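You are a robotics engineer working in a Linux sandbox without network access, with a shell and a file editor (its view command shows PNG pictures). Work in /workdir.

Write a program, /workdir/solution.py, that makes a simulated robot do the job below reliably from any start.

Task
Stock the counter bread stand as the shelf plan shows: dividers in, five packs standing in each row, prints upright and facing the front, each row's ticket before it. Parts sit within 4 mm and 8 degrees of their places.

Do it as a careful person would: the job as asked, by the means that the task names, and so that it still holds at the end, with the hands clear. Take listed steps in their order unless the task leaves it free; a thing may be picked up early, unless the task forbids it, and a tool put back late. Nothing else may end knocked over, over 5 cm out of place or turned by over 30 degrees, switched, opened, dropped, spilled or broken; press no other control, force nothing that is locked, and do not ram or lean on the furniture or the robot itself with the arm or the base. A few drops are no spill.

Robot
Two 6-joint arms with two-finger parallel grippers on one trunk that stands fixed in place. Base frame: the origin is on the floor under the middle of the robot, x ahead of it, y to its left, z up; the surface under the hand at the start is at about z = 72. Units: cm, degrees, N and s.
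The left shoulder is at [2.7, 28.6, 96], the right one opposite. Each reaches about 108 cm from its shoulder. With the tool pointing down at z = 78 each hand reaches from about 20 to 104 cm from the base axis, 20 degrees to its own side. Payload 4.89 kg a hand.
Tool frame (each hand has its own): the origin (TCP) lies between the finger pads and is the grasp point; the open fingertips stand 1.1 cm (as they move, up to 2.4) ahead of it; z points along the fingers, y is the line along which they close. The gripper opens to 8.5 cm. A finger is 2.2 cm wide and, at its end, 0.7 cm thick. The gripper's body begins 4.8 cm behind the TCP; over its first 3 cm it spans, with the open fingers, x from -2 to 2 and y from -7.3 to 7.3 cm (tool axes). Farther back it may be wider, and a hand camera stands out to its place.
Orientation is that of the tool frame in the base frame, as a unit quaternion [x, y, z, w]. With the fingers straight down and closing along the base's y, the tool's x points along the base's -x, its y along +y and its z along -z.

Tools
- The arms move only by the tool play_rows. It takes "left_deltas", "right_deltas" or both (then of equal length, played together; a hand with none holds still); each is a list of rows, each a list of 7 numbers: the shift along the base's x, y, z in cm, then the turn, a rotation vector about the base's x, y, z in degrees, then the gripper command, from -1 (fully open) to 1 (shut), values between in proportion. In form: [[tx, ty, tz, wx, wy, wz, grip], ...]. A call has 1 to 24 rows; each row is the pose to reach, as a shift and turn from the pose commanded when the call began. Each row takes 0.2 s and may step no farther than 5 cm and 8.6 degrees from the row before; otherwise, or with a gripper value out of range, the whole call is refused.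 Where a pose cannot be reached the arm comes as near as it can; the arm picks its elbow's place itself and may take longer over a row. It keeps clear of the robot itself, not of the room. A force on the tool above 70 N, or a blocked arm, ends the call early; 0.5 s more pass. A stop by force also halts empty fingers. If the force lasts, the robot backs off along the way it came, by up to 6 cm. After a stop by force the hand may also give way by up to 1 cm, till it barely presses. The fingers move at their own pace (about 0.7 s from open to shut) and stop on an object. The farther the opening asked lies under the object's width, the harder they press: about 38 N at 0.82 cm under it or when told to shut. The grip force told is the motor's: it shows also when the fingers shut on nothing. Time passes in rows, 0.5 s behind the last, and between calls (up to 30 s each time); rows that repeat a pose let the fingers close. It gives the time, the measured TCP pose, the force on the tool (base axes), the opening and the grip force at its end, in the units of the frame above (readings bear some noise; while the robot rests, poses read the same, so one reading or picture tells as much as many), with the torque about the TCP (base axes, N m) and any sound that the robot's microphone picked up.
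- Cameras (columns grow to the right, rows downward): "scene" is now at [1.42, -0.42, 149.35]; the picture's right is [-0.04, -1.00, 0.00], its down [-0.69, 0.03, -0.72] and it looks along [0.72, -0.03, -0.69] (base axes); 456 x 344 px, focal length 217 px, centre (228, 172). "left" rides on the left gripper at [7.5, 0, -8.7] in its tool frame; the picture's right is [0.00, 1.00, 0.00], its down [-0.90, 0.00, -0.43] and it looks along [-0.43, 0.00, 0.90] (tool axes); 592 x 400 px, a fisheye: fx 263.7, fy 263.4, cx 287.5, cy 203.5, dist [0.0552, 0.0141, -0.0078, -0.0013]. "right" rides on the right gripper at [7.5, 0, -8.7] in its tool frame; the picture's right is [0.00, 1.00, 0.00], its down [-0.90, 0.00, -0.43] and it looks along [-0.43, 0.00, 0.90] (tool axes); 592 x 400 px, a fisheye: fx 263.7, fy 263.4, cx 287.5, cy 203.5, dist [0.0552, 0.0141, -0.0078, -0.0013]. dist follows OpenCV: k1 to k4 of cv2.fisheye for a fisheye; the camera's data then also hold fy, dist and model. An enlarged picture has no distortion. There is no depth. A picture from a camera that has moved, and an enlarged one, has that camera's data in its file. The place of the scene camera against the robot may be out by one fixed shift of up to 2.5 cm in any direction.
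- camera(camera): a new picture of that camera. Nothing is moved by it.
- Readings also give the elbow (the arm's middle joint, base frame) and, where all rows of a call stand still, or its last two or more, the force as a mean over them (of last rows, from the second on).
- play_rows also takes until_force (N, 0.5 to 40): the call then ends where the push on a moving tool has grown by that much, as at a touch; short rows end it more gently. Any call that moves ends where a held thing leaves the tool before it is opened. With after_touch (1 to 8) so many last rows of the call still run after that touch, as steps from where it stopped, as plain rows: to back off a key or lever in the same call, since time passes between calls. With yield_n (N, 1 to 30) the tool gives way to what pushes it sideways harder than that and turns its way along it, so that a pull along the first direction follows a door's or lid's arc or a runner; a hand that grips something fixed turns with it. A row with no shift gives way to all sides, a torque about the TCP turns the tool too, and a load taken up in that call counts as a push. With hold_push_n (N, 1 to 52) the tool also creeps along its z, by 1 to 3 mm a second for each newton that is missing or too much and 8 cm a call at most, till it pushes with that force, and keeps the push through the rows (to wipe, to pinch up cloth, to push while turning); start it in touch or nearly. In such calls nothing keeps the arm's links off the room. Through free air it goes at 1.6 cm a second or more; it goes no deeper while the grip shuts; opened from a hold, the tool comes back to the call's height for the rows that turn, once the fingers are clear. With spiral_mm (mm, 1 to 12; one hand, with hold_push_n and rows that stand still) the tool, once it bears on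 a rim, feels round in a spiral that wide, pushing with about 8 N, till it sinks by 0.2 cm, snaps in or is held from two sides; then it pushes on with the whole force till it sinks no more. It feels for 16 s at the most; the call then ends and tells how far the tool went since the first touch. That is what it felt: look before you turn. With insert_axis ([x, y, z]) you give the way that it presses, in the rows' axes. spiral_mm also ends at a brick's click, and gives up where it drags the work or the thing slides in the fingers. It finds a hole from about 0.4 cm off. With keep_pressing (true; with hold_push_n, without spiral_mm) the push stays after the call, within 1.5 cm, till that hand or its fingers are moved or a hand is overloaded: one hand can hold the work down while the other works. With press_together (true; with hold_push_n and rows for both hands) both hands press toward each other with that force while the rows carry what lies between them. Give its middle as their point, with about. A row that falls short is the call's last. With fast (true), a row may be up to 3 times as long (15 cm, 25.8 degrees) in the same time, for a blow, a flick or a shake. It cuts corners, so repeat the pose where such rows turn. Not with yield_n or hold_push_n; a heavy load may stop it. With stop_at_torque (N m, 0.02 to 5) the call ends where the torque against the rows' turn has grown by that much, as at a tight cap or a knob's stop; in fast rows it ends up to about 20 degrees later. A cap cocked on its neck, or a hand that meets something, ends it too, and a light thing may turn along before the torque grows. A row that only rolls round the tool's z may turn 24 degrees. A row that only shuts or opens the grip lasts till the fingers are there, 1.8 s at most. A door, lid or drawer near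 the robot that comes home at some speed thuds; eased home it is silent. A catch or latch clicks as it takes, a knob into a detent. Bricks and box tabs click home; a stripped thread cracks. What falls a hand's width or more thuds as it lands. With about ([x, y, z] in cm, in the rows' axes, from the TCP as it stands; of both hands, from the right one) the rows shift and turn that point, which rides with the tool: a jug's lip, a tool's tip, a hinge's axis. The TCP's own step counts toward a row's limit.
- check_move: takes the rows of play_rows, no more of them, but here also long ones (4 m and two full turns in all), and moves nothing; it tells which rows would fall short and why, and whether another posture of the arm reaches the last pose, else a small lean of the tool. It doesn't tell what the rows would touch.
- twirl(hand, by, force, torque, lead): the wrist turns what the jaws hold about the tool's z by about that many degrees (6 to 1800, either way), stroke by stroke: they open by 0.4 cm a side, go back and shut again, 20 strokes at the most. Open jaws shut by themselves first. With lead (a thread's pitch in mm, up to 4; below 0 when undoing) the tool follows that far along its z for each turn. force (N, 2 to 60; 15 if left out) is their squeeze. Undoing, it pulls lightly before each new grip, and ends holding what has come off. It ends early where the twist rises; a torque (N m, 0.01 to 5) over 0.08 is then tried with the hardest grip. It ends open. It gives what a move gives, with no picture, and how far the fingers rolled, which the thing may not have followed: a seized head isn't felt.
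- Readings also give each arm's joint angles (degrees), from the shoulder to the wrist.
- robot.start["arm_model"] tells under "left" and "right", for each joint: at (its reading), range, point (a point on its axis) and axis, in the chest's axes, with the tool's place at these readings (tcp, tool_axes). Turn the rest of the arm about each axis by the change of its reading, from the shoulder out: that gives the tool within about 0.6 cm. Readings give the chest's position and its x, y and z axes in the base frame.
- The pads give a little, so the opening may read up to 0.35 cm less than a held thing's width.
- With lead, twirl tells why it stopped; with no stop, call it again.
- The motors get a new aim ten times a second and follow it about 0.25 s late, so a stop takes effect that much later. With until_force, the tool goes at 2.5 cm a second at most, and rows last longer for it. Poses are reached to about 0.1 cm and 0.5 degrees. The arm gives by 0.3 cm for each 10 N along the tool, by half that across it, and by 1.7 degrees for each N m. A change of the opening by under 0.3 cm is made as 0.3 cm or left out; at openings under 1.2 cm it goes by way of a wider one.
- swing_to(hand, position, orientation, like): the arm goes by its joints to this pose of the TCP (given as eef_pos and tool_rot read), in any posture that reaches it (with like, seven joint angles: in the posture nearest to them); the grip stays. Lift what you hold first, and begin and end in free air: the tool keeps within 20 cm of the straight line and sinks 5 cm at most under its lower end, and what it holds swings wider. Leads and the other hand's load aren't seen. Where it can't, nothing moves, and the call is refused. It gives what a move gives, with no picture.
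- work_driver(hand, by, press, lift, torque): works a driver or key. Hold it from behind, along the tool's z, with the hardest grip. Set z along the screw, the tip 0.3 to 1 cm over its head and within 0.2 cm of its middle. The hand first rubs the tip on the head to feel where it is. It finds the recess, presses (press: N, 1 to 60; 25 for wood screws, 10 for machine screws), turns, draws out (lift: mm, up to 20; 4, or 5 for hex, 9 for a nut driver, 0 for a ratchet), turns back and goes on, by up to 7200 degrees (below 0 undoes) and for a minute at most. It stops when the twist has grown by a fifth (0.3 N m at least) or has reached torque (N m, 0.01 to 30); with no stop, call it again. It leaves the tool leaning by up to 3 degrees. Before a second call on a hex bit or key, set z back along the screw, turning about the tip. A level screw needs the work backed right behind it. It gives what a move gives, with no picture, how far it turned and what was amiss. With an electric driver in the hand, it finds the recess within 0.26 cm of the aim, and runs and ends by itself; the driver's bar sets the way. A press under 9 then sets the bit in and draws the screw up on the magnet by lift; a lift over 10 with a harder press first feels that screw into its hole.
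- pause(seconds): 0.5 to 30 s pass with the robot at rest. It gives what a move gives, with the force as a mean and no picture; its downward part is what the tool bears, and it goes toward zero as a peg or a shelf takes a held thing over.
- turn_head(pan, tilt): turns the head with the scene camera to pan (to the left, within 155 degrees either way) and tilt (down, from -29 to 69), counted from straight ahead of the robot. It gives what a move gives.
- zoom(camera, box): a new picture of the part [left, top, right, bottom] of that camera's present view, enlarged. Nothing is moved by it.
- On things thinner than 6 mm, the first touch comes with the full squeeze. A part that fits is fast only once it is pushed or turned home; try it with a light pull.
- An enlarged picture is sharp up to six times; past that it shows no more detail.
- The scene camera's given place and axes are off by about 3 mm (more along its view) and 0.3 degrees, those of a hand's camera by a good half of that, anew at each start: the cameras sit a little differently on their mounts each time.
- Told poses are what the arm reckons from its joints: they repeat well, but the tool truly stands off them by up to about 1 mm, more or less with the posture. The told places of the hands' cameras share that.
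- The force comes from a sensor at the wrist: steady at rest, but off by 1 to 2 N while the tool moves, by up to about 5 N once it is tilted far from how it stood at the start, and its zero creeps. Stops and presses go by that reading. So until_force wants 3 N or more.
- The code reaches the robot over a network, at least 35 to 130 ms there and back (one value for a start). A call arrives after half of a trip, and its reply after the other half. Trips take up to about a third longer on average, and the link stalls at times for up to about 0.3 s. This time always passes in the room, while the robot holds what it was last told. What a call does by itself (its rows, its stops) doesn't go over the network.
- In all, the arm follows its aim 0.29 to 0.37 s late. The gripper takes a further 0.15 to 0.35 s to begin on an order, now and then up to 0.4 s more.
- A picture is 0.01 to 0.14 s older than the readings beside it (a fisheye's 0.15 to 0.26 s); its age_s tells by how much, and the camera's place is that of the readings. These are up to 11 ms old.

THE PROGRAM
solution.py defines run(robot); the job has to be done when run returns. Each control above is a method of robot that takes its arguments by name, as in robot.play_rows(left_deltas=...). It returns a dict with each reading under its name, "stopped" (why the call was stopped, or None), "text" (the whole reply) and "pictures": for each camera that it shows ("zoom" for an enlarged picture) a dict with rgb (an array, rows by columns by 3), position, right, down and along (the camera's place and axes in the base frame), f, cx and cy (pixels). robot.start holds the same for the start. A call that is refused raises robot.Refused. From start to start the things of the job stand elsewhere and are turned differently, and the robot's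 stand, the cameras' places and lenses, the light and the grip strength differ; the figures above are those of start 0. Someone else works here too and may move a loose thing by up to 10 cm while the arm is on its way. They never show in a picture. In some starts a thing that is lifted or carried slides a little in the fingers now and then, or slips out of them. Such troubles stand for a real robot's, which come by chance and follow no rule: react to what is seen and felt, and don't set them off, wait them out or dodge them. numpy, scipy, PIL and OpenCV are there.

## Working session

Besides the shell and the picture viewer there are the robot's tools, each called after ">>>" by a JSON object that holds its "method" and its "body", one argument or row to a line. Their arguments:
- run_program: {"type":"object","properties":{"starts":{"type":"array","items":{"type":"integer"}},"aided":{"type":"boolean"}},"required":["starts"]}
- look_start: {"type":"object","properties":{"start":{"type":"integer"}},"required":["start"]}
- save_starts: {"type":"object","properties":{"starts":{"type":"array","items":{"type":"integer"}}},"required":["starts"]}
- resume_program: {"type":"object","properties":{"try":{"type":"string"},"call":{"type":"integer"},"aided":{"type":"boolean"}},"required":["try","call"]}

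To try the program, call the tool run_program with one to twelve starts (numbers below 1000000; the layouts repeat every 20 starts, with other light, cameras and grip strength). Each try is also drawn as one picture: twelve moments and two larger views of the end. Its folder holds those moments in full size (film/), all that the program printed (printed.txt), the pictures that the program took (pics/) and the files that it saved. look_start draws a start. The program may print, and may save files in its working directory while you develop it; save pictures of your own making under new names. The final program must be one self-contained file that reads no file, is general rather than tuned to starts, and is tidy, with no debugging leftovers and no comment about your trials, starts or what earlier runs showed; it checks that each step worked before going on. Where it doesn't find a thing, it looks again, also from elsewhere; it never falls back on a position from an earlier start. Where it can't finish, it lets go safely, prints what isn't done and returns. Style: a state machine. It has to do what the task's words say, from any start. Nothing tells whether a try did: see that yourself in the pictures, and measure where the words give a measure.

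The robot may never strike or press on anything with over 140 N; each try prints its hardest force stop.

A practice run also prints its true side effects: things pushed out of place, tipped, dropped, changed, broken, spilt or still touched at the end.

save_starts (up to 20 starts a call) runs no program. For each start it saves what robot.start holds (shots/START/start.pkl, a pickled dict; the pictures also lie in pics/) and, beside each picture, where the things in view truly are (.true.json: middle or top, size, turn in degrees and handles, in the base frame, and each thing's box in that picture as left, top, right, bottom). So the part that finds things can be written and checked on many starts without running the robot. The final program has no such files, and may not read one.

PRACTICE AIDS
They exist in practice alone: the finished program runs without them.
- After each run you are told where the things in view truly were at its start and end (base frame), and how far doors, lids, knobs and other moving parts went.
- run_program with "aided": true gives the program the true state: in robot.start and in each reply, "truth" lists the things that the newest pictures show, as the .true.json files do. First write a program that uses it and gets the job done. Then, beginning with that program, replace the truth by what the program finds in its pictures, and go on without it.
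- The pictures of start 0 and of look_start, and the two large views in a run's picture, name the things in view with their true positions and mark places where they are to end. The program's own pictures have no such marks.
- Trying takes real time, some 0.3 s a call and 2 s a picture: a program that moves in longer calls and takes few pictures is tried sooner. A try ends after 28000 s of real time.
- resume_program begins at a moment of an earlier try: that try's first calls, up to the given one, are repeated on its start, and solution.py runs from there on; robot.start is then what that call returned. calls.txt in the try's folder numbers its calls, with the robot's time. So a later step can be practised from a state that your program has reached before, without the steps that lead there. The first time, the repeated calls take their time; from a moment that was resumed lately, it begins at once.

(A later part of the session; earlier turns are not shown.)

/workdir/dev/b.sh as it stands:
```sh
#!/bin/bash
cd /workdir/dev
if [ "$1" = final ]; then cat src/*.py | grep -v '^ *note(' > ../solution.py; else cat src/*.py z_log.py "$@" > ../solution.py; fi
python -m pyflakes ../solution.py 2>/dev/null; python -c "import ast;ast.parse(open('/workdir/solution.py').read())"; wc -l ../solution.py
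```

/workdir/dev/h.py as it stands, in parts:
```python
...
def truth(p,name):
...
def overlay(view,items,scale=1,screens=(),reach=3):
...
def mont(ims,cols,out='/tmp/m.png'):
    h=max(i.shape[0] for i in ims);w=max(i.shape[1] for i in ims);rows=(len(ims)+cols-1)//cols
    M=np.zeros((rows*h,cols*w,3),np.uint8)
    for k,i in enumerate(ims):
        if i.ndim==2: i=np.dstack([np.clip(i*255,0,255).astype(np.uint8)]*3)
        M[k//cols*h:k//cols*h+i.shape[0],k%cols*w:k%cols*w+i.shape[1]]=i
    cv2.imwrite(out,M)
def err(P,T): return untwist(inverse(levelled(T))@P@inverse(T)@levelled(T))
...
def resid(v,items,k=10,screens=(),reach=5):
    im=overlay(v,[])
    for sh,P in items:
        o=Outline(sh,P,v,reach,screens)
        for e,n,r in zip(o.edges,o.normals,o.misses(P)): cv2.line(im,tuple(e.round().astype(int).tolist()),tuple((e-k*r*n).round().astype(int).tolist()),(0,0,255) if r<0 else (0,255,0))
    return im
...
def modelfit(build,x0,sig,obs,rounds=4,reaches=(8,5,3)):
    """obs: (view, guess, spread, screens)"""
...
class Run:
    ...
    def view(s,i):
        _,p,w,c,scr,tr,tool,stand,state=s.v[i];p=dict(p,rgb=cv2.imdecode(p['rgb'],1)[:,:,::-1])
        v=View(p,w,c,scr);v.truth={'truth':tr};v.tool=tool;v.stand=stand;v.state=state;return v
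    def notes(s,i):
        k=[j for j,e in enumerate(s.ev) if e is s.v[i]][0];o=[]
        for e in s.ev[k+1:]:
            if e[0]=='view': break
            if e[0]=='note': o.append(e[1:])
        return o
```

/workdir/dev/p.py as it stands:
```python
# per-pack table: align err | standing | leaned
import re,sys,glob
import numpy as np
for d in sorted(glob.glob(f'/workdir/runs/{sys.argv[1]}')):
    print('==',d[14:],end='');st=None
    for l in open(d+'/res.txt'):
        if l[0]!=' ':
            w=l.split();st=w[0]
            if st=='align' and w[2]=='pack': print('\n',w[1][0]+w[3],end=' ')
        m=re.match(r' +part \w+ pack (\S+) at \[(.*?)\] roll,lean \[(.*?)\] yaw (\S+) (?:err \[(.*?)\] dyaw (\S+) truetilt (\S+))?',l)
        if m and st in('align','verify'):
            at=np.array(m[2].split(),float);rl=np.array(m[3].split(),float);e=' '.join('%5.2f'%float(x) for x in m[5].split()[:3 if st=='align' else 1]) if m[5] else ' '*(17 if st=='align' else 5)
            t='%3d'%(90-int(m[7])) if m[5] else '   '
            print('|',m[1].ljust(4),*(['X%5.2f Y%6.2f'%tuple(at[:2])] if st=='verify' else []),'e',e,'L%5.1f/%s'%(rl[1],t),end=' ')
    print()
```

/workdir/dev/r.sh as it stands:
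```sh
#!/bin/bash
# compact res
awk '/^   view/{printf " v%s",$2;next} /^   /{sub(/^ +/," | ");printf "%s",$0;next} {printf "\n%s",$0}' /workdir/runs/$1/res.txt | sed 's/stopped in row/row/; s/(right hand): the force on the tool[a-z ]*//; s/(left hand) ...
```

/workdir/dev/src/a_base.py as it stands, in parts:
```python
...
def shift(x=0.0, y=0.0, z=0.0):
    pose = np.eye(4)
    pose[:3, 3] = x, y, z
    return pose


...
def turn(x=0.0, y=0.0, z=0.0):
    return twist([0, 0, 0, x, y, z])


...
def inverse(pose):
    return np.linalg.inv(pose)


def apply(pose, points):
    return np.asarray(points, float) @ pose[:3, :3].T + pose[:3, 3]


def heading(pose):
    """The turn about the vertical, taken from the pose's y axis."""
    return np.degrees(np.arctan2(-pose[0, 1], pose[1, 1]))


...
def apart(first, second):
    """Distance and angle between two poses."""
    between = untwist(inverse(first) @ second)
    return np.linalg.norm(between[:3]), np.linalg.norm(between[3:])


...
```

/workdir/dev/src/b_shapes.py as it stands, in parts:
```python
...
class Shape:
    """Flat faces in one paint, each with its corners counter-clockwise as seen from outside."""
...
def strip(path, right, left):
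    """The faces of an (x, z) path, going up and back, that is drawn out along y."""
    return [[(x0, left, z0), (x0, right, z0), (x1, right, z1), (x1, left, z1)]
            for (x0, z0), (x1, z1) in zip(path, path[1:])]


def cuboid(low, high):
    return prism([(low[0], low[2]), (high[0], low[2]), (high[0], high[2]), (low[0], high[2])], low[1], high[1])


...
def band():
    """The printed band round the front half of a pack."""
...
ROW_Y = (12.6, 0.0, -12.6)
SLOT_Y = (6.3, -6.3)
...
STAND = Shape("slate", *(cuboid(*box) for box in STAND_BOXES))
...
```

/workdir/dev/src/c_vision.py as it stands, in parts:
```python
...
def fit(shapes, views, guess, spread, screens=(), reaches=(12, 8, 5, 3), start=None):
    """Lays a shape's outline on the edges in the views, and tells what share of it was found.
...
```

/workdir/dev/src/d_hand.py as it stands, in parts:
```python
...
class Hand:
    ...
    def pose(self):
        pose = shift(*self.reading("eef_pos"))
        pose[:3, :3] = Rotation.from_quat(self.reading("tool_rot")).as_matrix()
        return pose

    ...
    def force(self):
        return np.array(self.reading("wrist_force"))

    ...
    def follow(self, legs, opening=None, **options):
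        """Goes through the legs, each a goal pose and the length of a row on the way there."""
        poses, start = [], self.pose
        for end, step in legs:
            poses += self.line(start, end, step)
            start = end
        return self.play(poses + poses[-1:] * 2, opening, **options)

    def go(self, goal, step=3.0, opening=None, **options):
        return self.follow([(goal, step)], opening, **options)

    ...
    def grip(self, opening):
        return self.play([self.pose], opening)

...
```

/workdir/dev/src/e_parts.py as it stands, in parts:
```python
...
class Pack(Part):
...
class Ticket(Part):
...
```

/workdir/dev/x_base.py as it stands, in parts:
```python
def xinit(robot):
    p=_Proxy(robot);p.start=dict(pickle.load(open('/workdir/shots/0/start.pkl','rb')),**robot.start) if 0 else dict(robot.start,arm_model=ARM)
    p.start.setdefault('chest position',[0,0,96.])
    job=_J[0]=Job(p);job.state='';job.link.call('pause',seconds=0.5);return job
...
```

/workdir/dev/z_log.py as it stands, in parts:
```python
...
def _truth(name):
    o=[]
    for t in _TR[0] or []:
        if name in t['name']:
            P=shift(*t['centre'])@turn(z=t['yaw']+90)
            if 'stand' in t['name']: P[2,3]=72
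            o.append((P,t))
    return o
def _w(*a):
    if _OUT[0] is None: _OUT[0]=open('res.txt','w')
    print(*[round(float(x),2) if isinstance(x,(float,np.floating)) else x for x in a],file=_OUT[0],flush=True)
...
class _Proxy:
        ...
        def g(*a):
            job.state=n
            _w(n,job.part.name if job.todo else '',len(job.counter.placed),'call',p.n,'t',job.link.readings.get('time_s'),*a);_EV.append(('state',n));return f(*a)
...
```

View /tmp/m.png

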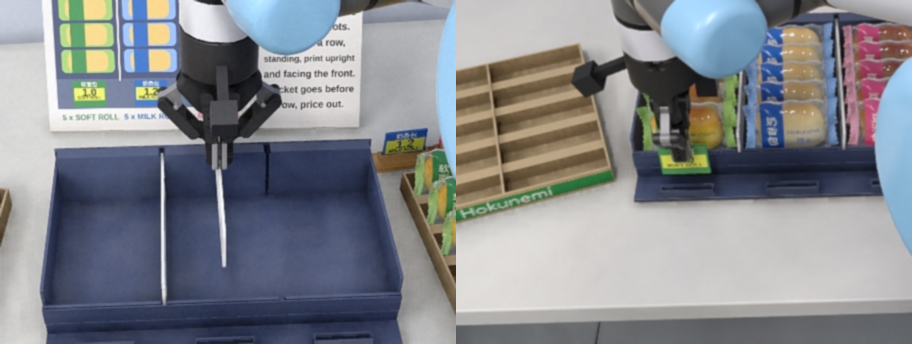

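```bash
cd /workdir/dev; cat > t14.py <<'E'
exec(open('/workdir/dev/h.py').read())
ims=[]
for r in ('015_start12','015_start8'):
    R=Run(r)
    for i,e in enumerate(R.v):
        if e[8]=='align' and len(R.notes(i))>1 and R.notes(i)[1][0]=='part' and 'ticket' in R.notes(i)[1][1][0]:
            v=R.view(i);D=Ticket('green');T=min(truth(v.truth,'ticket'),key=lambda t:apart(t,v.tool)[0]);G=min((v.tool@inverse(g.pose) for g in D.grips),key=lambda G:apart(G,T)[1]);o=[]
            sh=[Shape(('green','yellow'),cuboid(-D.half,D.half))]
            for sp in ([.05,.07,1,.5,1,1],[.05,.3,.1,.5,1,1],[.05,.3,1,3,1,1]):
                f=fit(sh,[v],G,sp,reaches=(24,12,6,4));o+=[err(f.pose,T)[[0,1,2,3,4]],round(f.share,2)]
            print(r,i,err(G,T)[[0,1,2]],*o)
            if R.v[i-1][8]!='align': ims+= [overlay(v,[(sh[0],T),(STAND,R.notes(i)[0][1][1])],1),overlay(v,[],3)[600:1192,600:1192]]
mont(ims,2)
E
python t14.py
```

```text
015_start12 78 [0.02 0.08 0.06] [ 0.    0.06 -0.05 -0.09 -0.44] 0.83 [ 0.01  0.04  0.04 -0.08 -0.48] 0.85 [ 0.01 -0.05 -0.16  0.01 -0.59] 0.85
015_start12 79 [-0.    0.07  0.09] [-0.03  0.06 -0.03 -0.83  0.43] 0.9 [-0.03  0.06  0.07 -0.82  0.55] 0.9 [-0.04 -0.02 -0.1  -1.18  0.54] 0.91
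015_start12 80 [-0.01  0.04  0.1 ] [-0.02  0.03 -0.01  0.15  0.49] 0.89 [-0.02 -0.    0.1   0.15  0.51] 0.88 [-0.03 -0.06 -0.11 -0.29  0.44] 0.92
015_start8 82 [-0.    0.3  -0.06] [-0.01  0.3   0.09  0.06 -0.39] 0.83 [-0.01  0.12 -0.06  0.06 -0.25] 0.91 [-0.01  0.12 -0.07 -0.39 -0.26] 0.91
```

View /tmp/m.png

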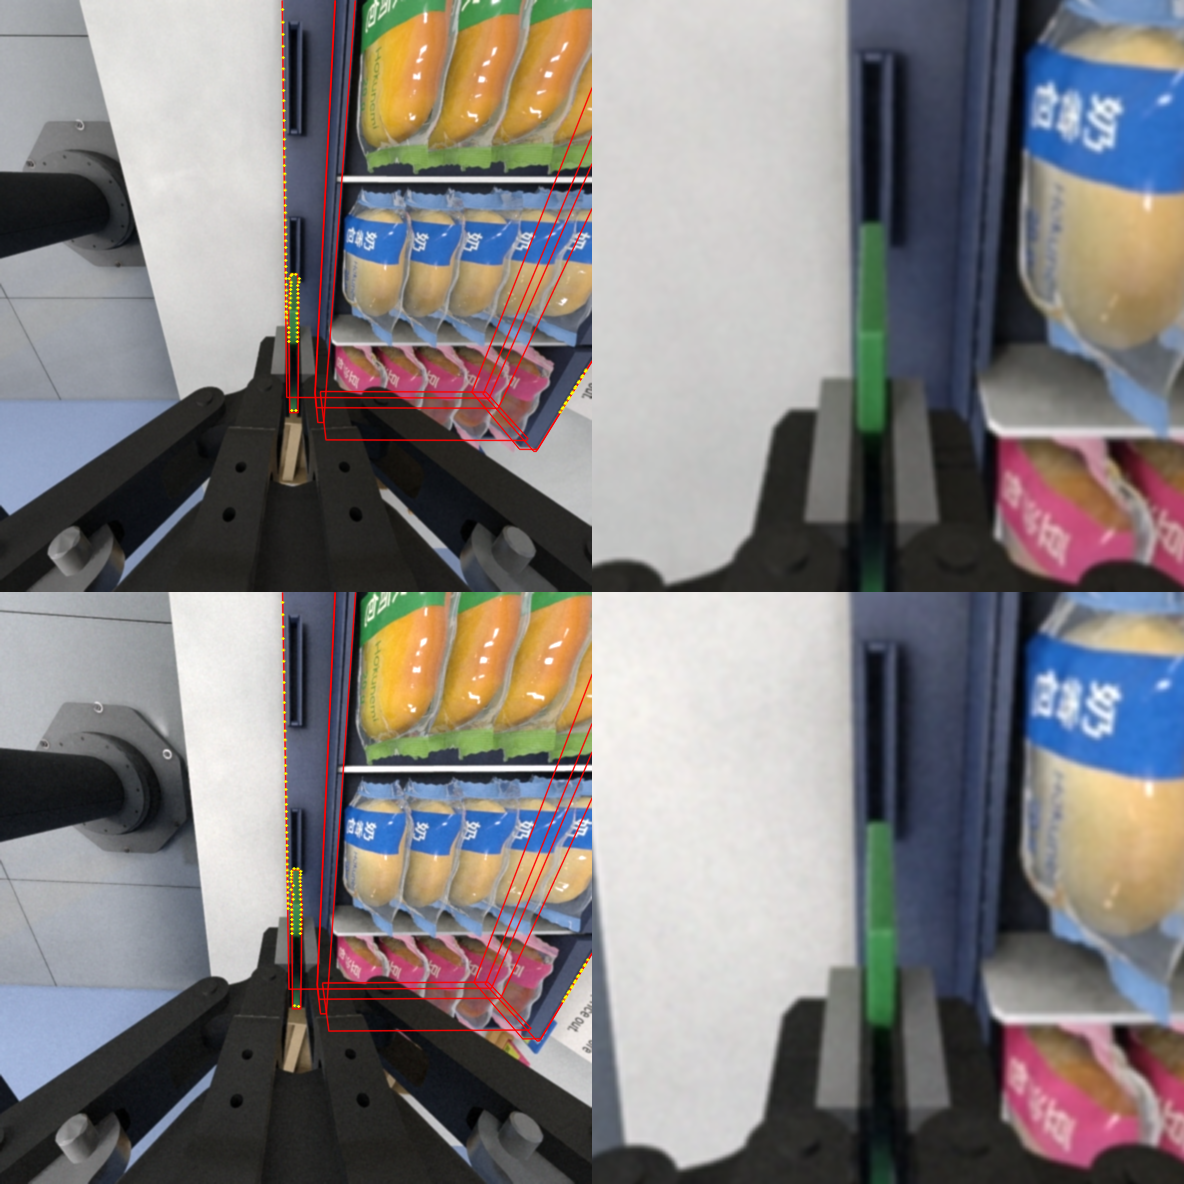

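```bash
cd /workdir/dev; python p.py '015_start*' | cut -c1-150
```

```text
== 015_start1
 g2 | 0.54 e  0.10  0.18 -0.11 L  2.5/  4 | 0.76 X 7.68 Y 12.51 e  0.05 L -1.6/ -1 | 0.88 X 8.63 Y 12.60 e  0.00 L 17.4/ 18 
 g3 | 0.8  e  0.04  0.07  0.00 L  5.7/  6 | 0.81 X-6.66 Y -0.06 e  0.06 L -0.6/ -1 
 g3 | 0.81 e  0.08 -0.11 -0.16 L -0.4/ -1 | 0.81 X 4.16 Y 12.71 e  0.08 L -1.1/ -1 | 0.83 X 5.05 Y 12.72 e  0.07 L 15.2/ 15 
 g4 | 0.89 e  0.10 -0.11 -0.28 L  5.0/  4 | 0.87 X 0.46 Y 12.63 e  0.10 L -0.7/ -1 | 0.9  X 1.34 Y 12.55 e -0.02 L 15.8/ 16 
 g5 | 0.81 e  0.03 -0.03 -0.15 L  5.1/  5 | 0.79 X-3.12 Y 12.68 e  0.07 L -0.6/ -1 | 0.88 X-2.21 Y 12.68 e -0.01 L 16.0/ 16 
 g6 | 0.77 e  0.13 -0.03 -0.13 L  6.3/  7 | 0.79 X-6.78 Y 12.55 e  0.02 L -0.6/ -1 | 0.79 X-5.86 Y 12.56 e -0.06 L 16.7/ 16 
 p7 | 0.84 e  0.05 -0.11 -0.12 L  4.9/  5 | 0.79 X 7.78 Y-12.53 e  0.08 L -0.2/ -1 | 0.82 X 8.59 Y-12.54 e -0.01 L 15.6/ 15 
 p8 | 0.78 e                   L  4.2/    | 0.76 X-6.64 Y -0.02 e       L  0.3/    
 p8 | 0.81 e                   L  0.5/    | 0.79 X 4.24 Y-12.58 e       L -0.1/    | 0.83 X 5.08 Y-12.60 e       L 15.6/    
 p9 | 0.76 e                   L  5.6/    | 0.77 X-6.61 Y -0.07 e       L  0.2/    
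 p9 | 0.73 e                   L  1.9/    | 0.79 X 0.57 Y-12.53 e       L -0.2/    | 0.82 X 1.43 Y-12.53 e       L 16.4/    
 p10 | 0.56 e                   L  4.2/    | 0.78 X-3.21 Y-12.72 e       L -0.5/    | 0.8  X-2.32 Y-12.66 e       L 16.8/    
 p11 | 0.63 e                   L  5.3/    | 0.81 X-6.87 Y-12.65 e       L -0.3/    | 0.8  X-5.96 Y-12.59 e       L 17.7/    
 b12 | 0.8  e  0.13 -0.12 -0.50 L  3.0/  3 | 0.81 X 7.70 Y -0.19 e  0.11 L -1.0/ -1 | 0.77 X 8.65 Y -0.22 e  0.06 L 17.5/ 17 
 b13 | 0.55 e  0.18  0.13 -0.01 L  3.5/  7 | 0.73 X 3.89 Y -0.08 e  0.09 L -2.3/ -1 | 0.78 X 4.87 Y  0.06 e -0.03 L 19.1/ 19 
 b14 | 0.68 e  0.16  0.09 -0.04 L 10.8/ 15 | 0.76 X 0.18 Y -0.12 e  0.06 L -1.4/ -1 | 0.82 X 1.28 Y  0.02 e -0.04 L 20.3/ 20 
 b15 | 0.64 e  0.09 -0.05 -0.09 L  6.2/  9 | 0.72 X-3.21 Y  0.01 e  0.14 L -1.7/ -1 | 0.75 X-2.35 Y  0.06 e -0.00 L 14.3/ 15 
== 015_start12
 g2 | 0.77 e  0.10  0.13 -0.05 L  3.5/  5 | 0.77 X 7.62 Y 12.59 e  0.00 L -0.7/ -1 | 0.84 X 8.67 Y 12.63 e -0.05 L 19.9/ 20 
 g3 | 0.75 e  0.16  0.07 -0.11 L  4.7/  7 | 0.75 X 3.88 Y 12.65 e  0.01 L -0.7/ -1 | 0.86 X 4.97 Y 12.72 e -0.10 L 19.1/ 19 
 g4 | 0.84 e  0.06 -0.09 -0.11 L  5.2/  5 | 0.8  X 0.44 Y 12.73 e  0.03 L -0.6/ -1 | 0.88 X 1.38 Y 12.76 e -0.04 L 15.6/ 15 
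 g5 | 0.71 e  0.18  0.14  0.07 L  5.5/  9 | 0.75 X-3.44 Y 12.50 e  0.03 L -0.6/ -1 | 0.86 X-2.31 Y 12.56 e -0.04 L 19.5/ 19 
 g6 | 0.74 e  0.14  0.03 -0.11 L  9.6/ 12 | 0.81 X-6.99 Y 12.62 e -0.03 L -1.0/ -1 | 0.82 X-5.95 Y 12.70 e -0.08 L 18.7/ 18 
 p7 | 0.61 e  0.05  0.20 -0.21 L  2.4/  4 | 0.72 X 7.61 Y-12.61 e  0.01 L -0.5/ -1 | 0.8  X 8.54 Y-12.52 e -0.06 L 17.8/ 17 
 p8 | 0.75 e                   L -1.9/    | 0.84 X 4.12 Y-12.57 e       L -0.6/    | 0.81 X 4.98 Y-12.52 e       L 17.6/    
 p9 | 0.79 e                   L  3.4/    | 0.8  X 0.39 Y-12.57 e       L -0.3/    | 0.86 X 1.32 Y-12.55 e       L 17.4/    
 p10 | 0.78 e                   L  2.1/    | 0.85 X-3.17 Y-12.52 e       L -0.7/    | 0.84 X-2.28 Y-12.50 e       L 17.4/    
 p11 | 0.77 e                   L  5.1/    | 0.8  X-6.88 Y-12.64 e       L -0.4/    | 0.82 X-5.89 Y-12.61 e       L 19.4/    
 b12 | 0.7  e  0.13  0.08 -0.09 L  1.6/  4 | 0.81 X 7.67 Y  0.02 e  0.05 L -1.5/ -1 | 0.82 X 8.67 Y  0.10 e -0.05 L 20.5/ 20 
 b13 | 0.72 e  0.10  0.02 -0.14 L  2.3/  5 | 0.78 X 3.97 Y  0.02 e  0.09 L -1.4/ -1 | 0.82 X 4.96 Y  0.10 e -0.12 L 18.6/ 19 
 b14 | 0.7  e  0.09  0.05 -0.09 L  2.7/  6 | 0.79 X 0.24 Y -0.05 e  0.09 L -1.5/ -1 | 0.82 X 1.30 Y  0.04 e -0.05 L 19.8/ 20 
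 b15 | 0.71 e  0.09  0.09 -0.14 L  1.4/  3 | 0.82 X-3.25 Y -0.02 e  0.05 L -1.5/ -1 | 0.79 X-2.33 Y  0.02 e -0.03 L 17.0/ 17 
 b16 | 0.62 e  0.11  0.12 -0.07 L  6.7/ 11 | 0.72 X-6.95 Y  0.00 e -0.01 L -1.0/ -1 | 0.8  X-5.94 Y  0.06 e -0.10 L 19.0/ 19 
== 015_start7
== 015_start8
 g2 | 0.76 e  0.04 -0.03 -0.20 L  4.2/  5 | 0.74 X 7.62 Y 12.61 e  0.04 L -0.7/ -1 | 0.83 X 8.66 Y 12.66 e -0.03 L 18.6/ 19 
 g3 | 0.74 e  0.15 -0.00 -0.10 L  3.0/  6 | 0.78 X 3.95 Y 12.57 e  0.08 L -0.8/ -1 | 0.88 X 5.00 Y 12.61 e -0.07 L 19.4/ 19 
 g4 | 0.73 e  0.13  0.05 -0.10 L  7.2/  9 | 0.78 X 0.21 Y 12.62 e -0.01 L -0.7/ -1 | 0.89 X 1.35 Y 12.68 e -0.08 L 19.8/ 20 
 g5 | 0.71 e  0.14 -0.06 -0.21 L  8.5/ 11 | 0.78 X-3.37 Y 12.68 e -0.02 L -0.9/ -1 | 0.88 X-2.26 Y 12.76 e -0.02 L 19.4/ 19 
 g6 | 0.77 e  0.15  0.16 -0.01 L  9.8/ 14 | 0.8  X-6.93 Y 12.53 e -0.05 L -1.2/ -1 | 0.82 X-5.84 Y 12.56 e -0.06 L 19.8/ 19 
 p7 | 0.71 e  0.10  0.08 -0.05 L  0.7/  2 | 0.84 X 7.66 Y-12.65 e  0.03 L -0.1/ -1 | 0.82 X 8.75 Y-12.50 e -0.19 L 23.8/ 23 
 p8 | 0.84 e                   L  0.9/    | 0.83 X 4.01 Y-12.65 e       L -0.2/    | 0.82 X 4.91 Y-12.63 e       L 17.8/    
 p9 | 0.76 e                   L  5.4/    | 0.83 X 0.46 Y-12.60 e       L -0.1/    | 0.76 X 1.29 Y-12.60 e       L 15.7/    
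 p10 | 0.72 e                   L  4.6/    | 0.8  X-3.28 Y-12.65 e       L -0.0/    | 0.81 X-2.33 Y-12.62 e       L 18.4/    
 p11 | 0.71 e                   L  3.2/    | 0.77 X-6.84 Y-12.58 e       L -0.1/    | 0.78 X-5.93 Y-12.54 e       L 18.7/    
 b12 | 0.67 e  0.15  0.02 -0.19 L 10.1/ 14 | 0.67 X 7.43 Y  0.03 e  0.12 L -3.0/ -1 | 0.79 X 8.47 Y  0.20 e -0.14 L 26.7/ 27 
 b13 | 0.67 e  0.14 -0.04 -0.22 L  9.9/ 14 | 0.69 X 3.84 Y  0.03 e  0.07 L -2.3/ -1 | 0.79 X 4.84 Y  0.08 e -0.04 L 18.8/ 19 
 b14 | 0.71 e  0.09  0.09 -0.08 L  0.4/  2 | 0.78 X 0.41 Y  0.04 e  0.10 L -1.7/ -1 | 0.75 X 1.25 Y  0.07 e -0.07 L 14.6/ 15 
 b15 | 0.62 e  0.04  0.04 -0.14 L  2.4/  3 | 0.81 X-3.19 Y -0.03 e  0.05 L -1.4/ -1 | 0.75 X-2.32 Y  0.00 e -0.08 L 15.9/ 16 
 b16 | 0.65 e  0.08 -0.01 -0.18 L  4.9/  8 | 0.73 X-7.04 Y -0.04 e  0.04 L -1.3/ -1 | 0.78 X-6.04 Y  0.04 e -0.06 L 18.2/ 18 
```

```bash
cd /workdir/dev; cat > t15.py <<'E'
exec(open('/workdir/dev/h.py').read())
ims=[]
for r in ('015_start12','015_start1','015_start8'):
    R=Run(r);k=0
    for i,e in enumerate(R.v):
        if e[8]=='verify' and R.v[i-1][8]=='align' and 'pack' in R.notes(i)[0][1][0]:
            k+=1
            if k in(1,9):
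                v=R.view(i);ims.append(resid(v,[(STAND,v.stand)]))
mont(ims,3)
E
python t15.py
```

```text
(no output)
```

View /tmp/m.png

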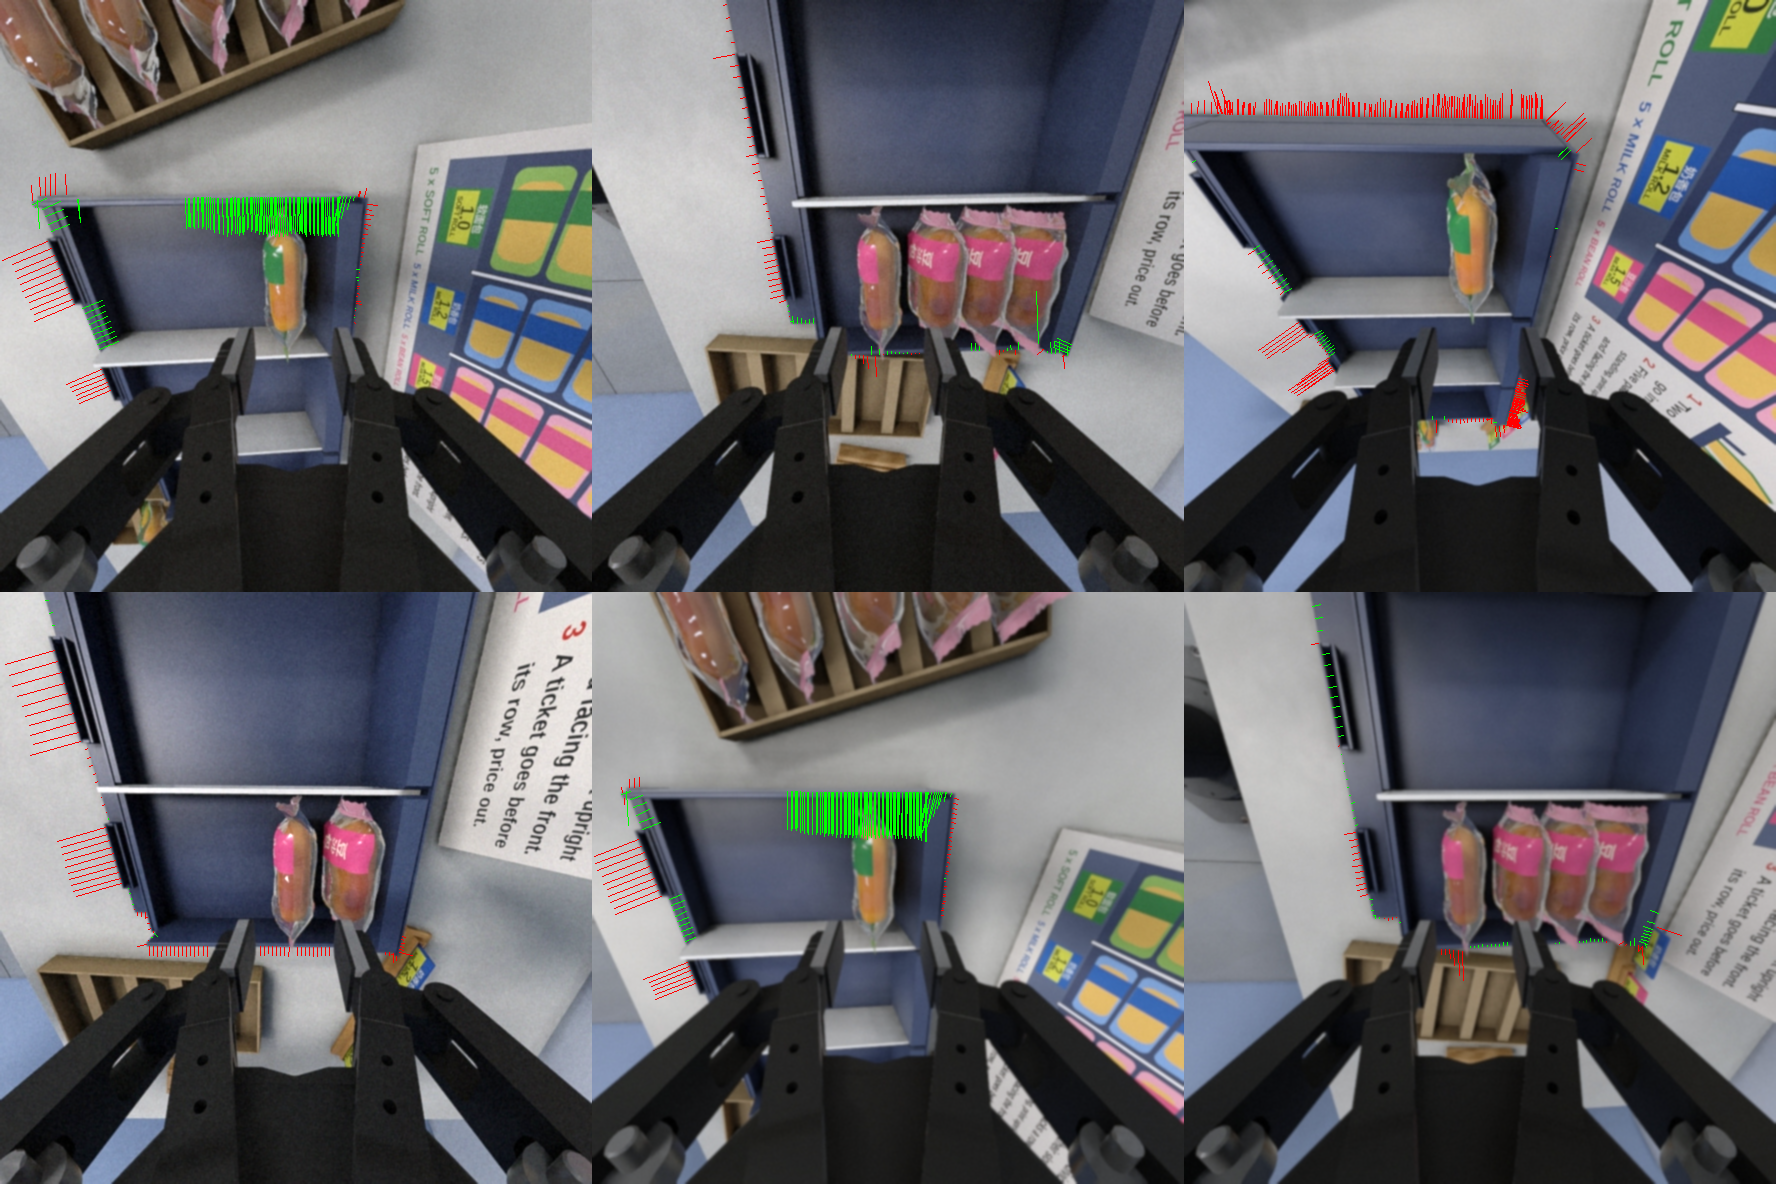

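```bash
cd /workdir/dev; cat > t16.py <<'E'
exec(open('/workdir/dev/h.py').read())
obs=[];tags=[]
for r in ('015_start12','015_start1','015_start8','013_start7','013_start12','013_start8','013_start1'):
    R=Run(r);k=0
    for i,e in enumerate(R.v):
        n=[x for x in R.notes(i) if x[0]=='part']
        if e[8] in('verify','align') and n and 'divider' not in n[0][1][0]:
            k+=1
            if k%5==0:
                v=R.view(i);T=truth(v.truth,'stand')
                if not T: continue
                G=shift(*T[0][:3,3])@turn(z=heading(v.stand));P=n[0][1][2]
                scr=[(P,(-2.3,-6,-3.6),(2.3,6,3.6))]+[(p,(-2.2,-5.85,-3.5),(2.2,5.85,3.5)) for p in truth(v.truth,'pack')]+[(G,(-14,y-.5,0),(14,y+.5,8.2)) for y in(-19,19)]
                obs.append((v,G,[.06,.06,.05,0,0,.5],scr));tags.append((r,i))
print(len(obs))
names='ax az hx hz hy wx wz rx rz bx bz dz dw m0 m1 my'.split()
def build(x):
    ax,az,hx,hz,hy,wx,wz,rx,rz,bx,bz,dz,dw,m0,m1,my=x
    B=[((ax,-19.05,0),(bx,19.05,az)),((wx,-19.05,0),(bx,19.05,2.4)),((wx,-19.05,0),(-8.7,19.05,wz)),((rx,-19.05,0),(-8.68,19.05,rz)),((-8.65,18.75,0),(bx,19.07,6.75)),((-8.65,-19.07,0),(bx,-18.75,6.75)),((11.16,-19.07,0),(bx,19.07,bz))]+[((hx,y-hy,0),(-11.6,y+hy,hz)) for y in ROW_Y]
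    return [Shape('slate',*(cuboid(*b) for b in B)),Shape('white edge',*(strip([(-8.9,dz),(12.7,dz)],y-dw,y+dw) for y in SLOT_Y)),Shape('dark',*(strip([(m0,hz),(m1,hz)],y-my,y+my) for y in ROW_Y))]
x0=[-13.05,.78,-12.9,1.8,3.25,-9.4,4.0,-9.1,4.6,13.02,8.0,7.4,.15,-12.63,-11.87,3.02]
x,out=modelfit(build,x0,[.2]*len(x0),obs,rounds=3,reaches=(5,3))
print(dict(zip(names,x.round(2).tolist())))
for t,o,f in zip(tags,obs,out): print(t,apply(inverse(o[1]),o[0].eye).round(0),err(f.pose,o[1])[[0,1,2,5]],round(f.share,2))
mont([resid(obs[k][0],[(s,out[k].pose) for s in build(x)],screens=obs[k][3],reach=3) for k in (0,4,8,10,16,25)],3)
E
time python t16.py
```

```text
39
0 [-13.03   0.75 -12.72   1.83   3.2   -9.4    4.14  -9.23   4.66  13.01   7.97   7.35   0.18 -12.68 -11.96   2.99] med 0.68 share 0.76
1 [-13.02   0.77 -12.7    1.83   3.17  -9.39   4.15  -9.28   4.61  13.     7.98   7.34   0.19 -12.69 -11.97   2.99] med 0.26 share 0.87
2 [-13.02   0.78 -12.69   1.84   3.15  -9.39   4.1   -9.28   4.61  12.99   7.99   7.34   0.19 -12.69 -11.97   2.98] med 0.24 share 0.88
sd [0.02 0.05 0.02 0.03 0.03 0.05 0.17 0.05 0.11 0.04 0.05 0.02 0.   0.02 0.02 0.01]
{'ax': -13.02, 'az': 0.78, 'hx': -12.69, 'hz': 1.84, 'hy': 3.15, 'wx': -9.39, 'wz': 4.1, 'rx': -9.28, 'rz': 4.61, 'bx': 12.99, 'bz': 7.99, 'dz': 7.34, 'dw': 0.19, 'm0': -12.69, 'm1': -11.97, 'my': 2.98}
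('015_start12', 19) [ 3. 20. 26.] [-0.01 -0.   -0.02  0.09] 0.93
('015_start12', 26) [-3.  6. 25.] [-0.06 -0.1  -0.01  0.06] 0.91
('015_start12', 32) [-7. 20. 25.] [-0.08 -0.   -0.06  0.02] 0.92
('015_start12', 40) [ 5. -3. 25.] [ 0.03 -0.03 -0.01 -0.08] 0.75
('015_start12', 47) [-3. -6. 25.] [ 0.05 -0.04 -0.01 -0.1 ] 0.95
('015_start12', 53) [-7. -5. 26.] [ 0.02 -0.01 -0.01 -0.15] 0.85
('015_start12', 61) [ 4.  8. 26.] [-0.03 -0.04 -0.06 -0.04] 0.81
('015_start12', 68) [-3.  6. 25.] [ 0.01 -0.03 -0.   -0.06] 0.95
('015_start12', 74) [-7.  8. 26.] [-0.03 -0.04 -0.03 -0.09] 0.84
('015_start1', 18) [-7.  7. 26.] [ 0.05 -0.09  0.11 -0.17] 0.84
('015_start1', 29) [-0. 16. 28.] [ 0.02 -0.02  0.05 -0.36] 0.89
('015_start1', 43) [-6.  6. 25.] [ 0.07 -0.14  0.07 -0.08] 0.93
('015_start1', 50) [ 8. -7. 27.] [ 0.04 -0.07 -0.02 -0.02] 0.91
('015_start1', 57) [ 4. -5. 25.] [ 0.06 -0.07 -0.03 -0.17] 0.83
('015_start1', 64) [ 1. -5. 25.] [ 0.06 -0.06 -0.02 -0.28] 0.84
('015_start1', 71) [-7. -4. 24.] [ 0.04 -0.09  0.   -0.12] 0.75
('015_start1', 79) [ 4. 11. 22.] [ 0.01 -0.1   0.04  0.3 ] 0.84
('015_start1', 85) [ 0.  9. 24.] [ 0.09 -0.06  0.09 -0.19] 0.88
('015_start8', 18) [ 3. 20. 26.] [-0.01 -0.07  0.02  0.12] 0.84
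('015_start8', 25) [-3.  6. 25.] [-0.04 -0.09 -0.03 -0.12] 0.88
('015_start8', 31) [-7. 20. 25.] [-0.05 -0.05 -0.01 -0.05] 0.94
('015_start8', 39) [ 4. -5. 26.] [ 0.06 -0.08 -0.02 -0.27] 0.81
('015_start8', 46) [-3. -6. 25.] [ 0.03 -0.14 -0.01 -0.23] 0.94
('015_start8', 52) [-7. -5. 26.] [ 0.04 -0.08 -0.01 -0.2 ] 0.8
('015_start8', 64) [ 2.  8. 26.] [-0.   -0.11 -0.01 -0.24] 0.84
('015_start8', 71) [-3.  6. 25.] [-0.04 -0.12 -0.02 -0.12] 0.94
('015_start8', 77) [-7.  8. 26.] [-0.02 -0.16 -0.01 -0.11] 0.84
('013_start7', 19) [ 4. 20. 26.] [ 0.   -0.02  0.02  0.12] 0.93
('013_start7', 25) [ 1. 19. 27.] [-0.01 -0.02  0.03  0.01] 0.9
('013_start7', 30) [ 1. 18. 27.] [-0.03 -0.02  0.05  0.13] 0.88
('013_start12', 19) [ 4. 20. 26.] [-0.02 -0.   -0.03  0.15] 0.91
('013_start12', 26) [-3.  6. 26.] [-0.07 -0.13 -0.   -0.02] 0.86
('013_start12', 31) [-3. 18. 27.] [-0.01  0.01  0.02 -0.75] 0.87
('013_start8', 18) [ 3. 20. 26.] [-0.03 -0.07  0.01  0.14] 0.89
('013_start8', 25) [-3.  6. 26.] [-0.05 -0.13 -0.02 -0.13] 0.89
('013_start8', 31) [-8. 20. 26.] [-0.02 -0.   -0.05  0.11] 0.92
('013_start8', 36) [-7. 20. 26.] [-0.03 -0.   -0.03  0.22] 0.88
('013_start1', 20) [ 3. 13. 28.] [ 0.   -0.01  0.02  0.01] 0.9
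('013_start1', 25) [ 2. 16. 28.] [-0.   -0.01 -0.    0.12] 0.9
real	0m14.113s
user	0m13.955s
sys	0m0.292s
```

View /tmp/m.png

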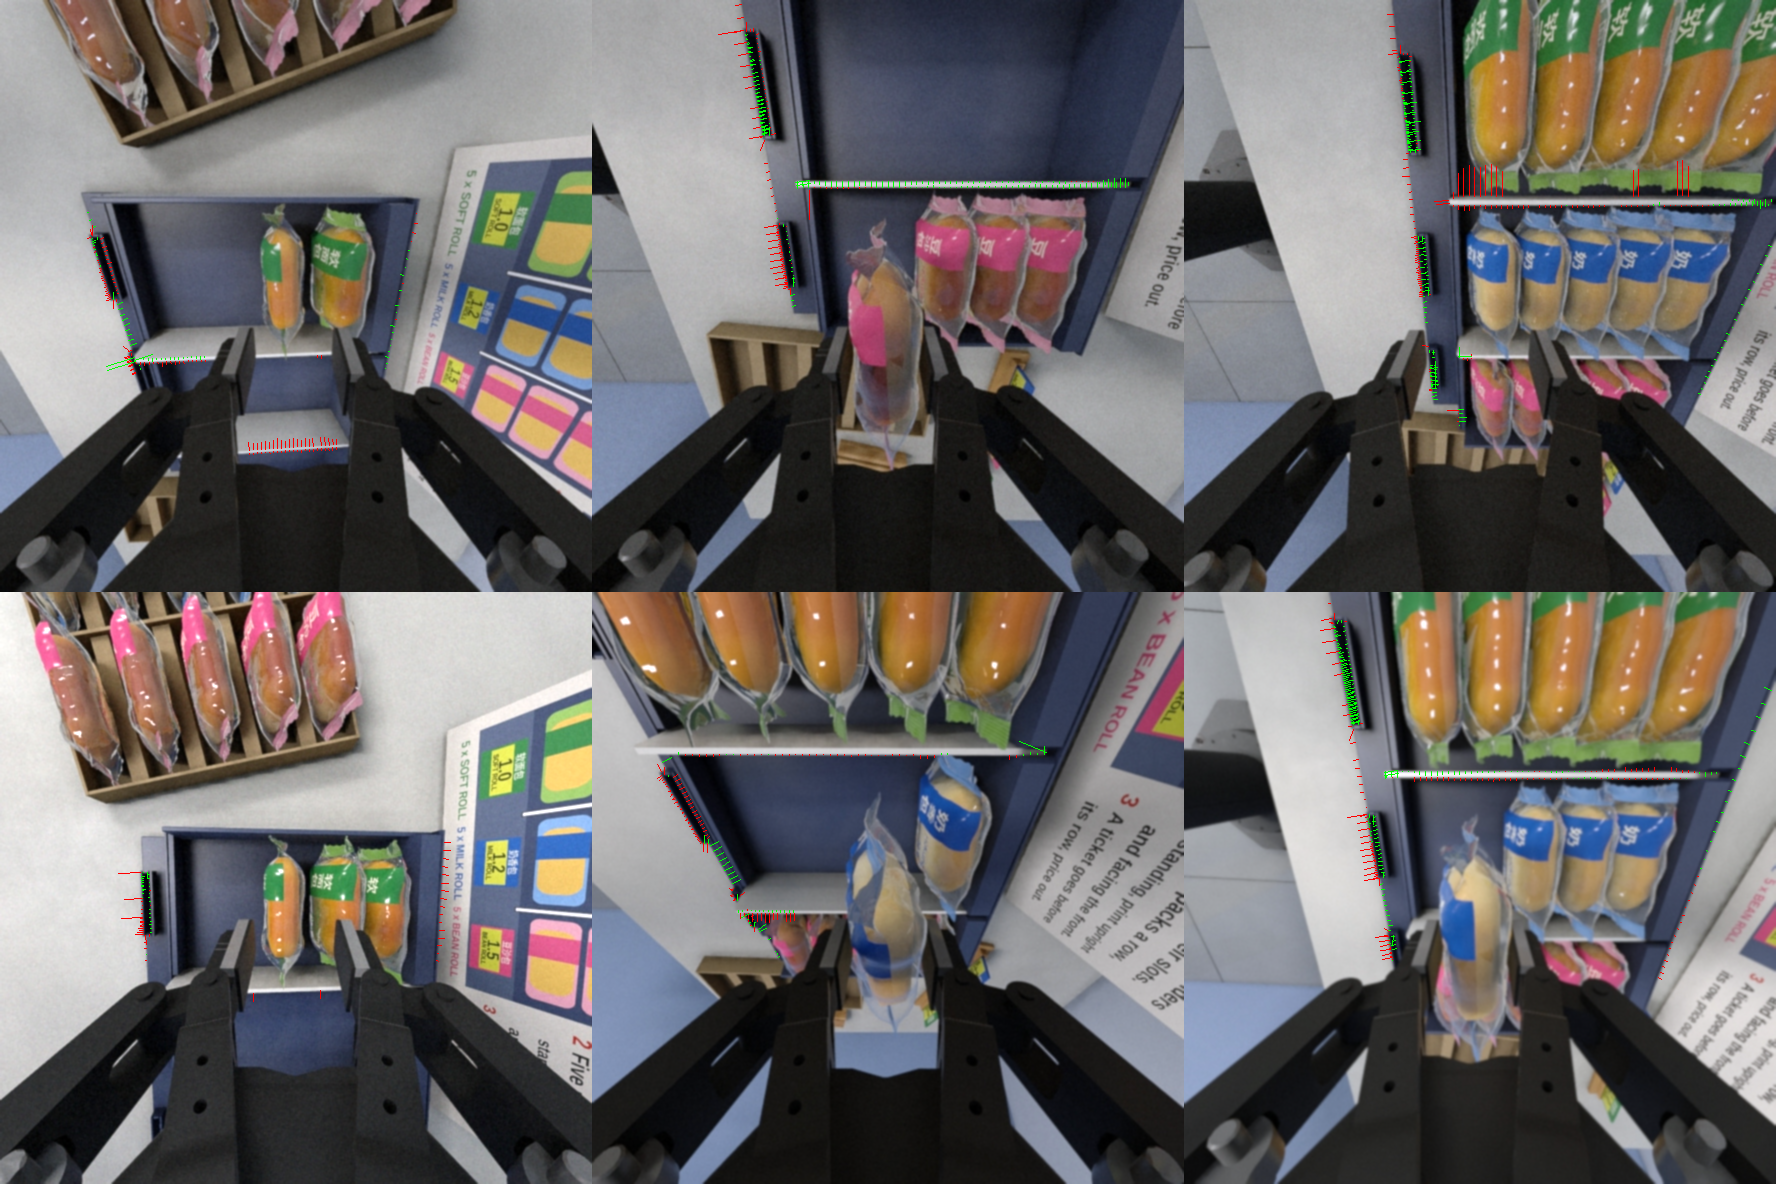

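```bash
cd /workdir/dev; cat > t17.py <<'E'
exec(open('/workdir/dev/h.py').read())
obs=[]
for r in ('015_start12','015_start1','015_start8'):
    R=Run(r)
    for i,e in enumerate(R.v):
        n=[x for x in R.notes(i) if x[0]=='part']
        if e[8]=='align' and n and 'pack' in n[0][1][0]:
            v=R.view(i);D=Pack(n[0][1][0].split()[0]);T=min(truth(v.truth,'pack'),key=lambda t:apart(t,v.tool)[0]);G=min((v.tool@inverse(g.pose) for g in D.grips),key=lambda G:apart(G,T)[1])
            if apart(G,T)[0]<1.5: obs.append((v,D,G,T))
print(len(obs));E=np.array([err(G,T) for v,D,G,T in obs]);print('prior',E.mean(0),E.std(0),'x vs lean',np.polyfit(np.radians(E[:,4]),E[:,0],1))
for h,sp in ((0,[0.05, 0.04, 0.5, 0.7, 5, 1.5]),(.8,[0.05, 0.04, 0.5, 0.7, 5, 1.5]),(.8,[0.03, 0.04, 0.5, 0.7, 10, 1.5]),(1.1,[0.02, 0.04, 0.5, 0.7, 15, 1.5]),(.8,[0.02, 0.1, 0.5, 0.7, 15, 1.5]),(.8,[0.02, 0.04, 0.2, 0.3, 15, .5])):
    E=np.array([err(fit([Shape(D.colour,[np.array(f)-[0,0,h] for f in band()])],[v],G@shift(z=h),sp,reaches=(24,12,6,4)).pose@shift(z=-h),T) for v,D,G,T in obs]);print(h,sp,E.mean(0),E.std(0))
E
python t17.py
```

```text
33
prior [ 0.09  0.03  0.01 -0.1  -6.75 -1.75] [0.05 0.09 0.07 0.18 3.97 0.74] x vs lean [-0.38  0.05]
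0 [0.05, 0.04, 0.5, 0.7, 5, 1.5] [ 0.11  0.03 -0.13 -0.12 -1.93 -1.82] [0.04 0.09 0.1  0.19 1.51 0.82]
0.8 [0.05, 0.04, 0.5, 0.7, 5, 1.5] [ 0.05  0.03 -0.14 -0.09 -1.29 -2.27] [0.04 0.09 0.1  0.2  1.31 0.89]
0.8 [0.03, 0.04, 0.5, 0.7, 10, 1.5] [ 0.02  0.03 -0.16 -0.06 -0.73 -2.28] [0.04 0.09 0.11 0.2  1.08 0.82]
1.1 [0.02, 0.04, 0.5, 0.7, 15, 1.5] [-0.02  0.03 -0.16 -0.06 -0.43 -2.75] [0.06 0.09 0.11 0.19 0.95 0.91]
0.8 [0.02, 0.1, 0.5, 0.7, 15, 1.5] [ 0.01  0.03 -0.16 -0.05 -0.63 -2.34] [0.05 0.08 0.11 0.2  1.04 0.84]
0.8 [0.02, 0.04, 0.2, 0.3, 15, 0.5] [ 0.01  0.03 -0.12 -0.03 -0.28 -1.89] [0.05 0.09 0.07 0.17 1.05 0.69]
```

```bash
cd /workdir/dev; grep -n "^choose" ../runs/015_start8/res.txt | sed -n 9,16p; grep "leg" ../runs/015_start8/res.txt | sed -n 13,16p
```

```text
179:choose pink pack 8 call 179 t 378.9
200:choose pink pack 9 call 198 t 418.8
221:choose pink pack 10 call 217 t 459.4
243:choose pink pack 11 call 236 t 499.5
264:choose blue pack 12 call 255 t 540.4
305:choose blue pack 13 call 287 t 604.4
326:choose blue pack 14 call 306 t 645.0
347:choose blue pack 15 call 327 t 687.4
   leg left [  0.   0. -90.] [8.72 0.   5.7 ]
   leg left [  0.   0. -90.] [8.72 0.   5.7 ]
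   leg left [  0.   0. -90.] [8.72 0.   5.7 ]
   leg left [  0.   0. -90.] [8.72 0.   5.7 ]
```

```bash
cd /workdir/dev; ./r.sh 015_start8 | grep "pack 12" | cut -c1-260; cat > x1.py <<'E'
def run(robot):
    job=xinit(robot);h=job.hands[0];S=_truth('stand')[0][0]
    def pk():
        P,t=min(_truth('milk roll pack'),key=lambda t:apart(t[0],h.pose)[0]);return (inverse(S)@P)[:3,3],round(heading(inverse(S)@P)),90-t['tilt']
    G=Pack.grips[0].pose
    c,_,L=pk();_w(pk());h.grip(0)
    def front(L): return np.hypot(1.75*np.cos(np.radians(L)),3.3*np.sin(np.radians(L)))
    at=lambda x,z:S@shift(*c)@shift(x,0,z)@G
    x0=-front(L)-1.2
    h.follow([(at(x0-1,5),1.5),(at(x0-1,-1.8),.7)])
    for d in np.arange(-0.3,0.75,0.1):
        h.go(at(x0+d,-1.8-0.6*max(d,0)),.2);_w(round(d,2),(inverse(S)@h.pose)[:3,3],pk(),h.force)
        if abs(h.force[0])>5: break
    h.go(at(x0-1,-1.8),.3);_w(pk())
E
./b.sh x_base.py x1.py
```

```text
choose blue pack 12 call 255 t 540.4
find blue pack 12 call 255 t 540.4 v53
approach blue pack 12 call 257 t 544.6 | leg left [ 0. 0. -90.] [8.72 0. 5.7 ] v54 | part blue pack 1.0 at [-6.4 41.65 3.67] roll,lean [-0.5 11.5] yaw 13.6 err [ 0.34 -0.07 -0.03] dyaw -0.4 truetilt 75
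approach blue pack 12 call 259 t 548.2 | leg left [ 0. 0. -90.] [8.72 0. 5.7 ] v55 | part blue pack 1.0 at [-1.79 42.91 3.68] roll,lean [ 0.2 14.8] yaw 14.5 err [-0.13 -0.03 -0.02] dyaw 0.5 truetilt 75
approach blue pack 12 call 261 t 553.4 | leg left [ 0. 0. -90.] [8.72 0. 5.7 ] v56 | part blue pack 1.0 at [-1.69 43.01 3.7 ] roll,lean [ 0.3 15.1] yaw 14.5 err [-0.01 0.03 -0. ] dyaw 0.5 truetilt 75
grasp blue pack 12 call 263 t 556.6 | STOP call 265 row 7 ([66.74, 44.02, 80.33], [0.8, -0.8, -0.2])
approach blue pack 12 call 266 t 562.7 | leg left [ 0. 0. -90.] [8.72 0. 5.7 ] v57 | part blue pack 1.0 at [-5.97 42.05 3.7 ] roll,lean [-0. 14.6] yaw 13.3 err [0.7 0.06 0.1 ] dyaw -0.7 truetilt 63
approach blue pack 12 call 268 t 564.8 | leg left [ 0. 0. -90.] [8.72 0. 5.7 ] v58 | part blue pack 1.0 at [-5.99 42.02 3.7 ] roll,lean [-0.3 16.2] yaw 18.6 err [ 0.67 -0.03 0.1 ] dyaw 4.6 truetilt 63
grasp blue pack 12 call 270 t 567.7
carry blue pack 12 call 273 t 574.7
align blue pack 12 call 275 t 580.6 v59 | stand 0.88 [-0.11 -0.11 -0.06 0.04] | part blue pack 0.67 at [ 7.99 -1.28 14.11] roll,lean [-0.1 10.1] yaw -0.5 err [ 0.15 0.02 -0.19] dyaw -2.5 truetilt 76
insert blue pack 12 call 276 t 580.6 | in [-0.7 -0.08 -0.22] [ 1.1 -0.8 0.6]
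release blue pack 12 call 279 t 589.9
verify blue pack 12 call 281 t 594.6 v60 | part blue pack 0.67 at [7.43 0.03 5.7 ] roll,lean [ 0. -3.] yaw 1.0 err [ 0.12 -0. -0. ] dyaw -2.0 truetilt 91
lean blue pack 12 call 282 t 594.6
verify blue pack 12 call 286 t 604.4 v61 | part blue pack 0.79 at [8.47 0.2 5.7 ] roll,lean [ 0.3 26.7] yaw 1.5 err [-0.14 0.04 0.1 ] dyaw -0.5 truetilt 63
1305 ../solution.py
```

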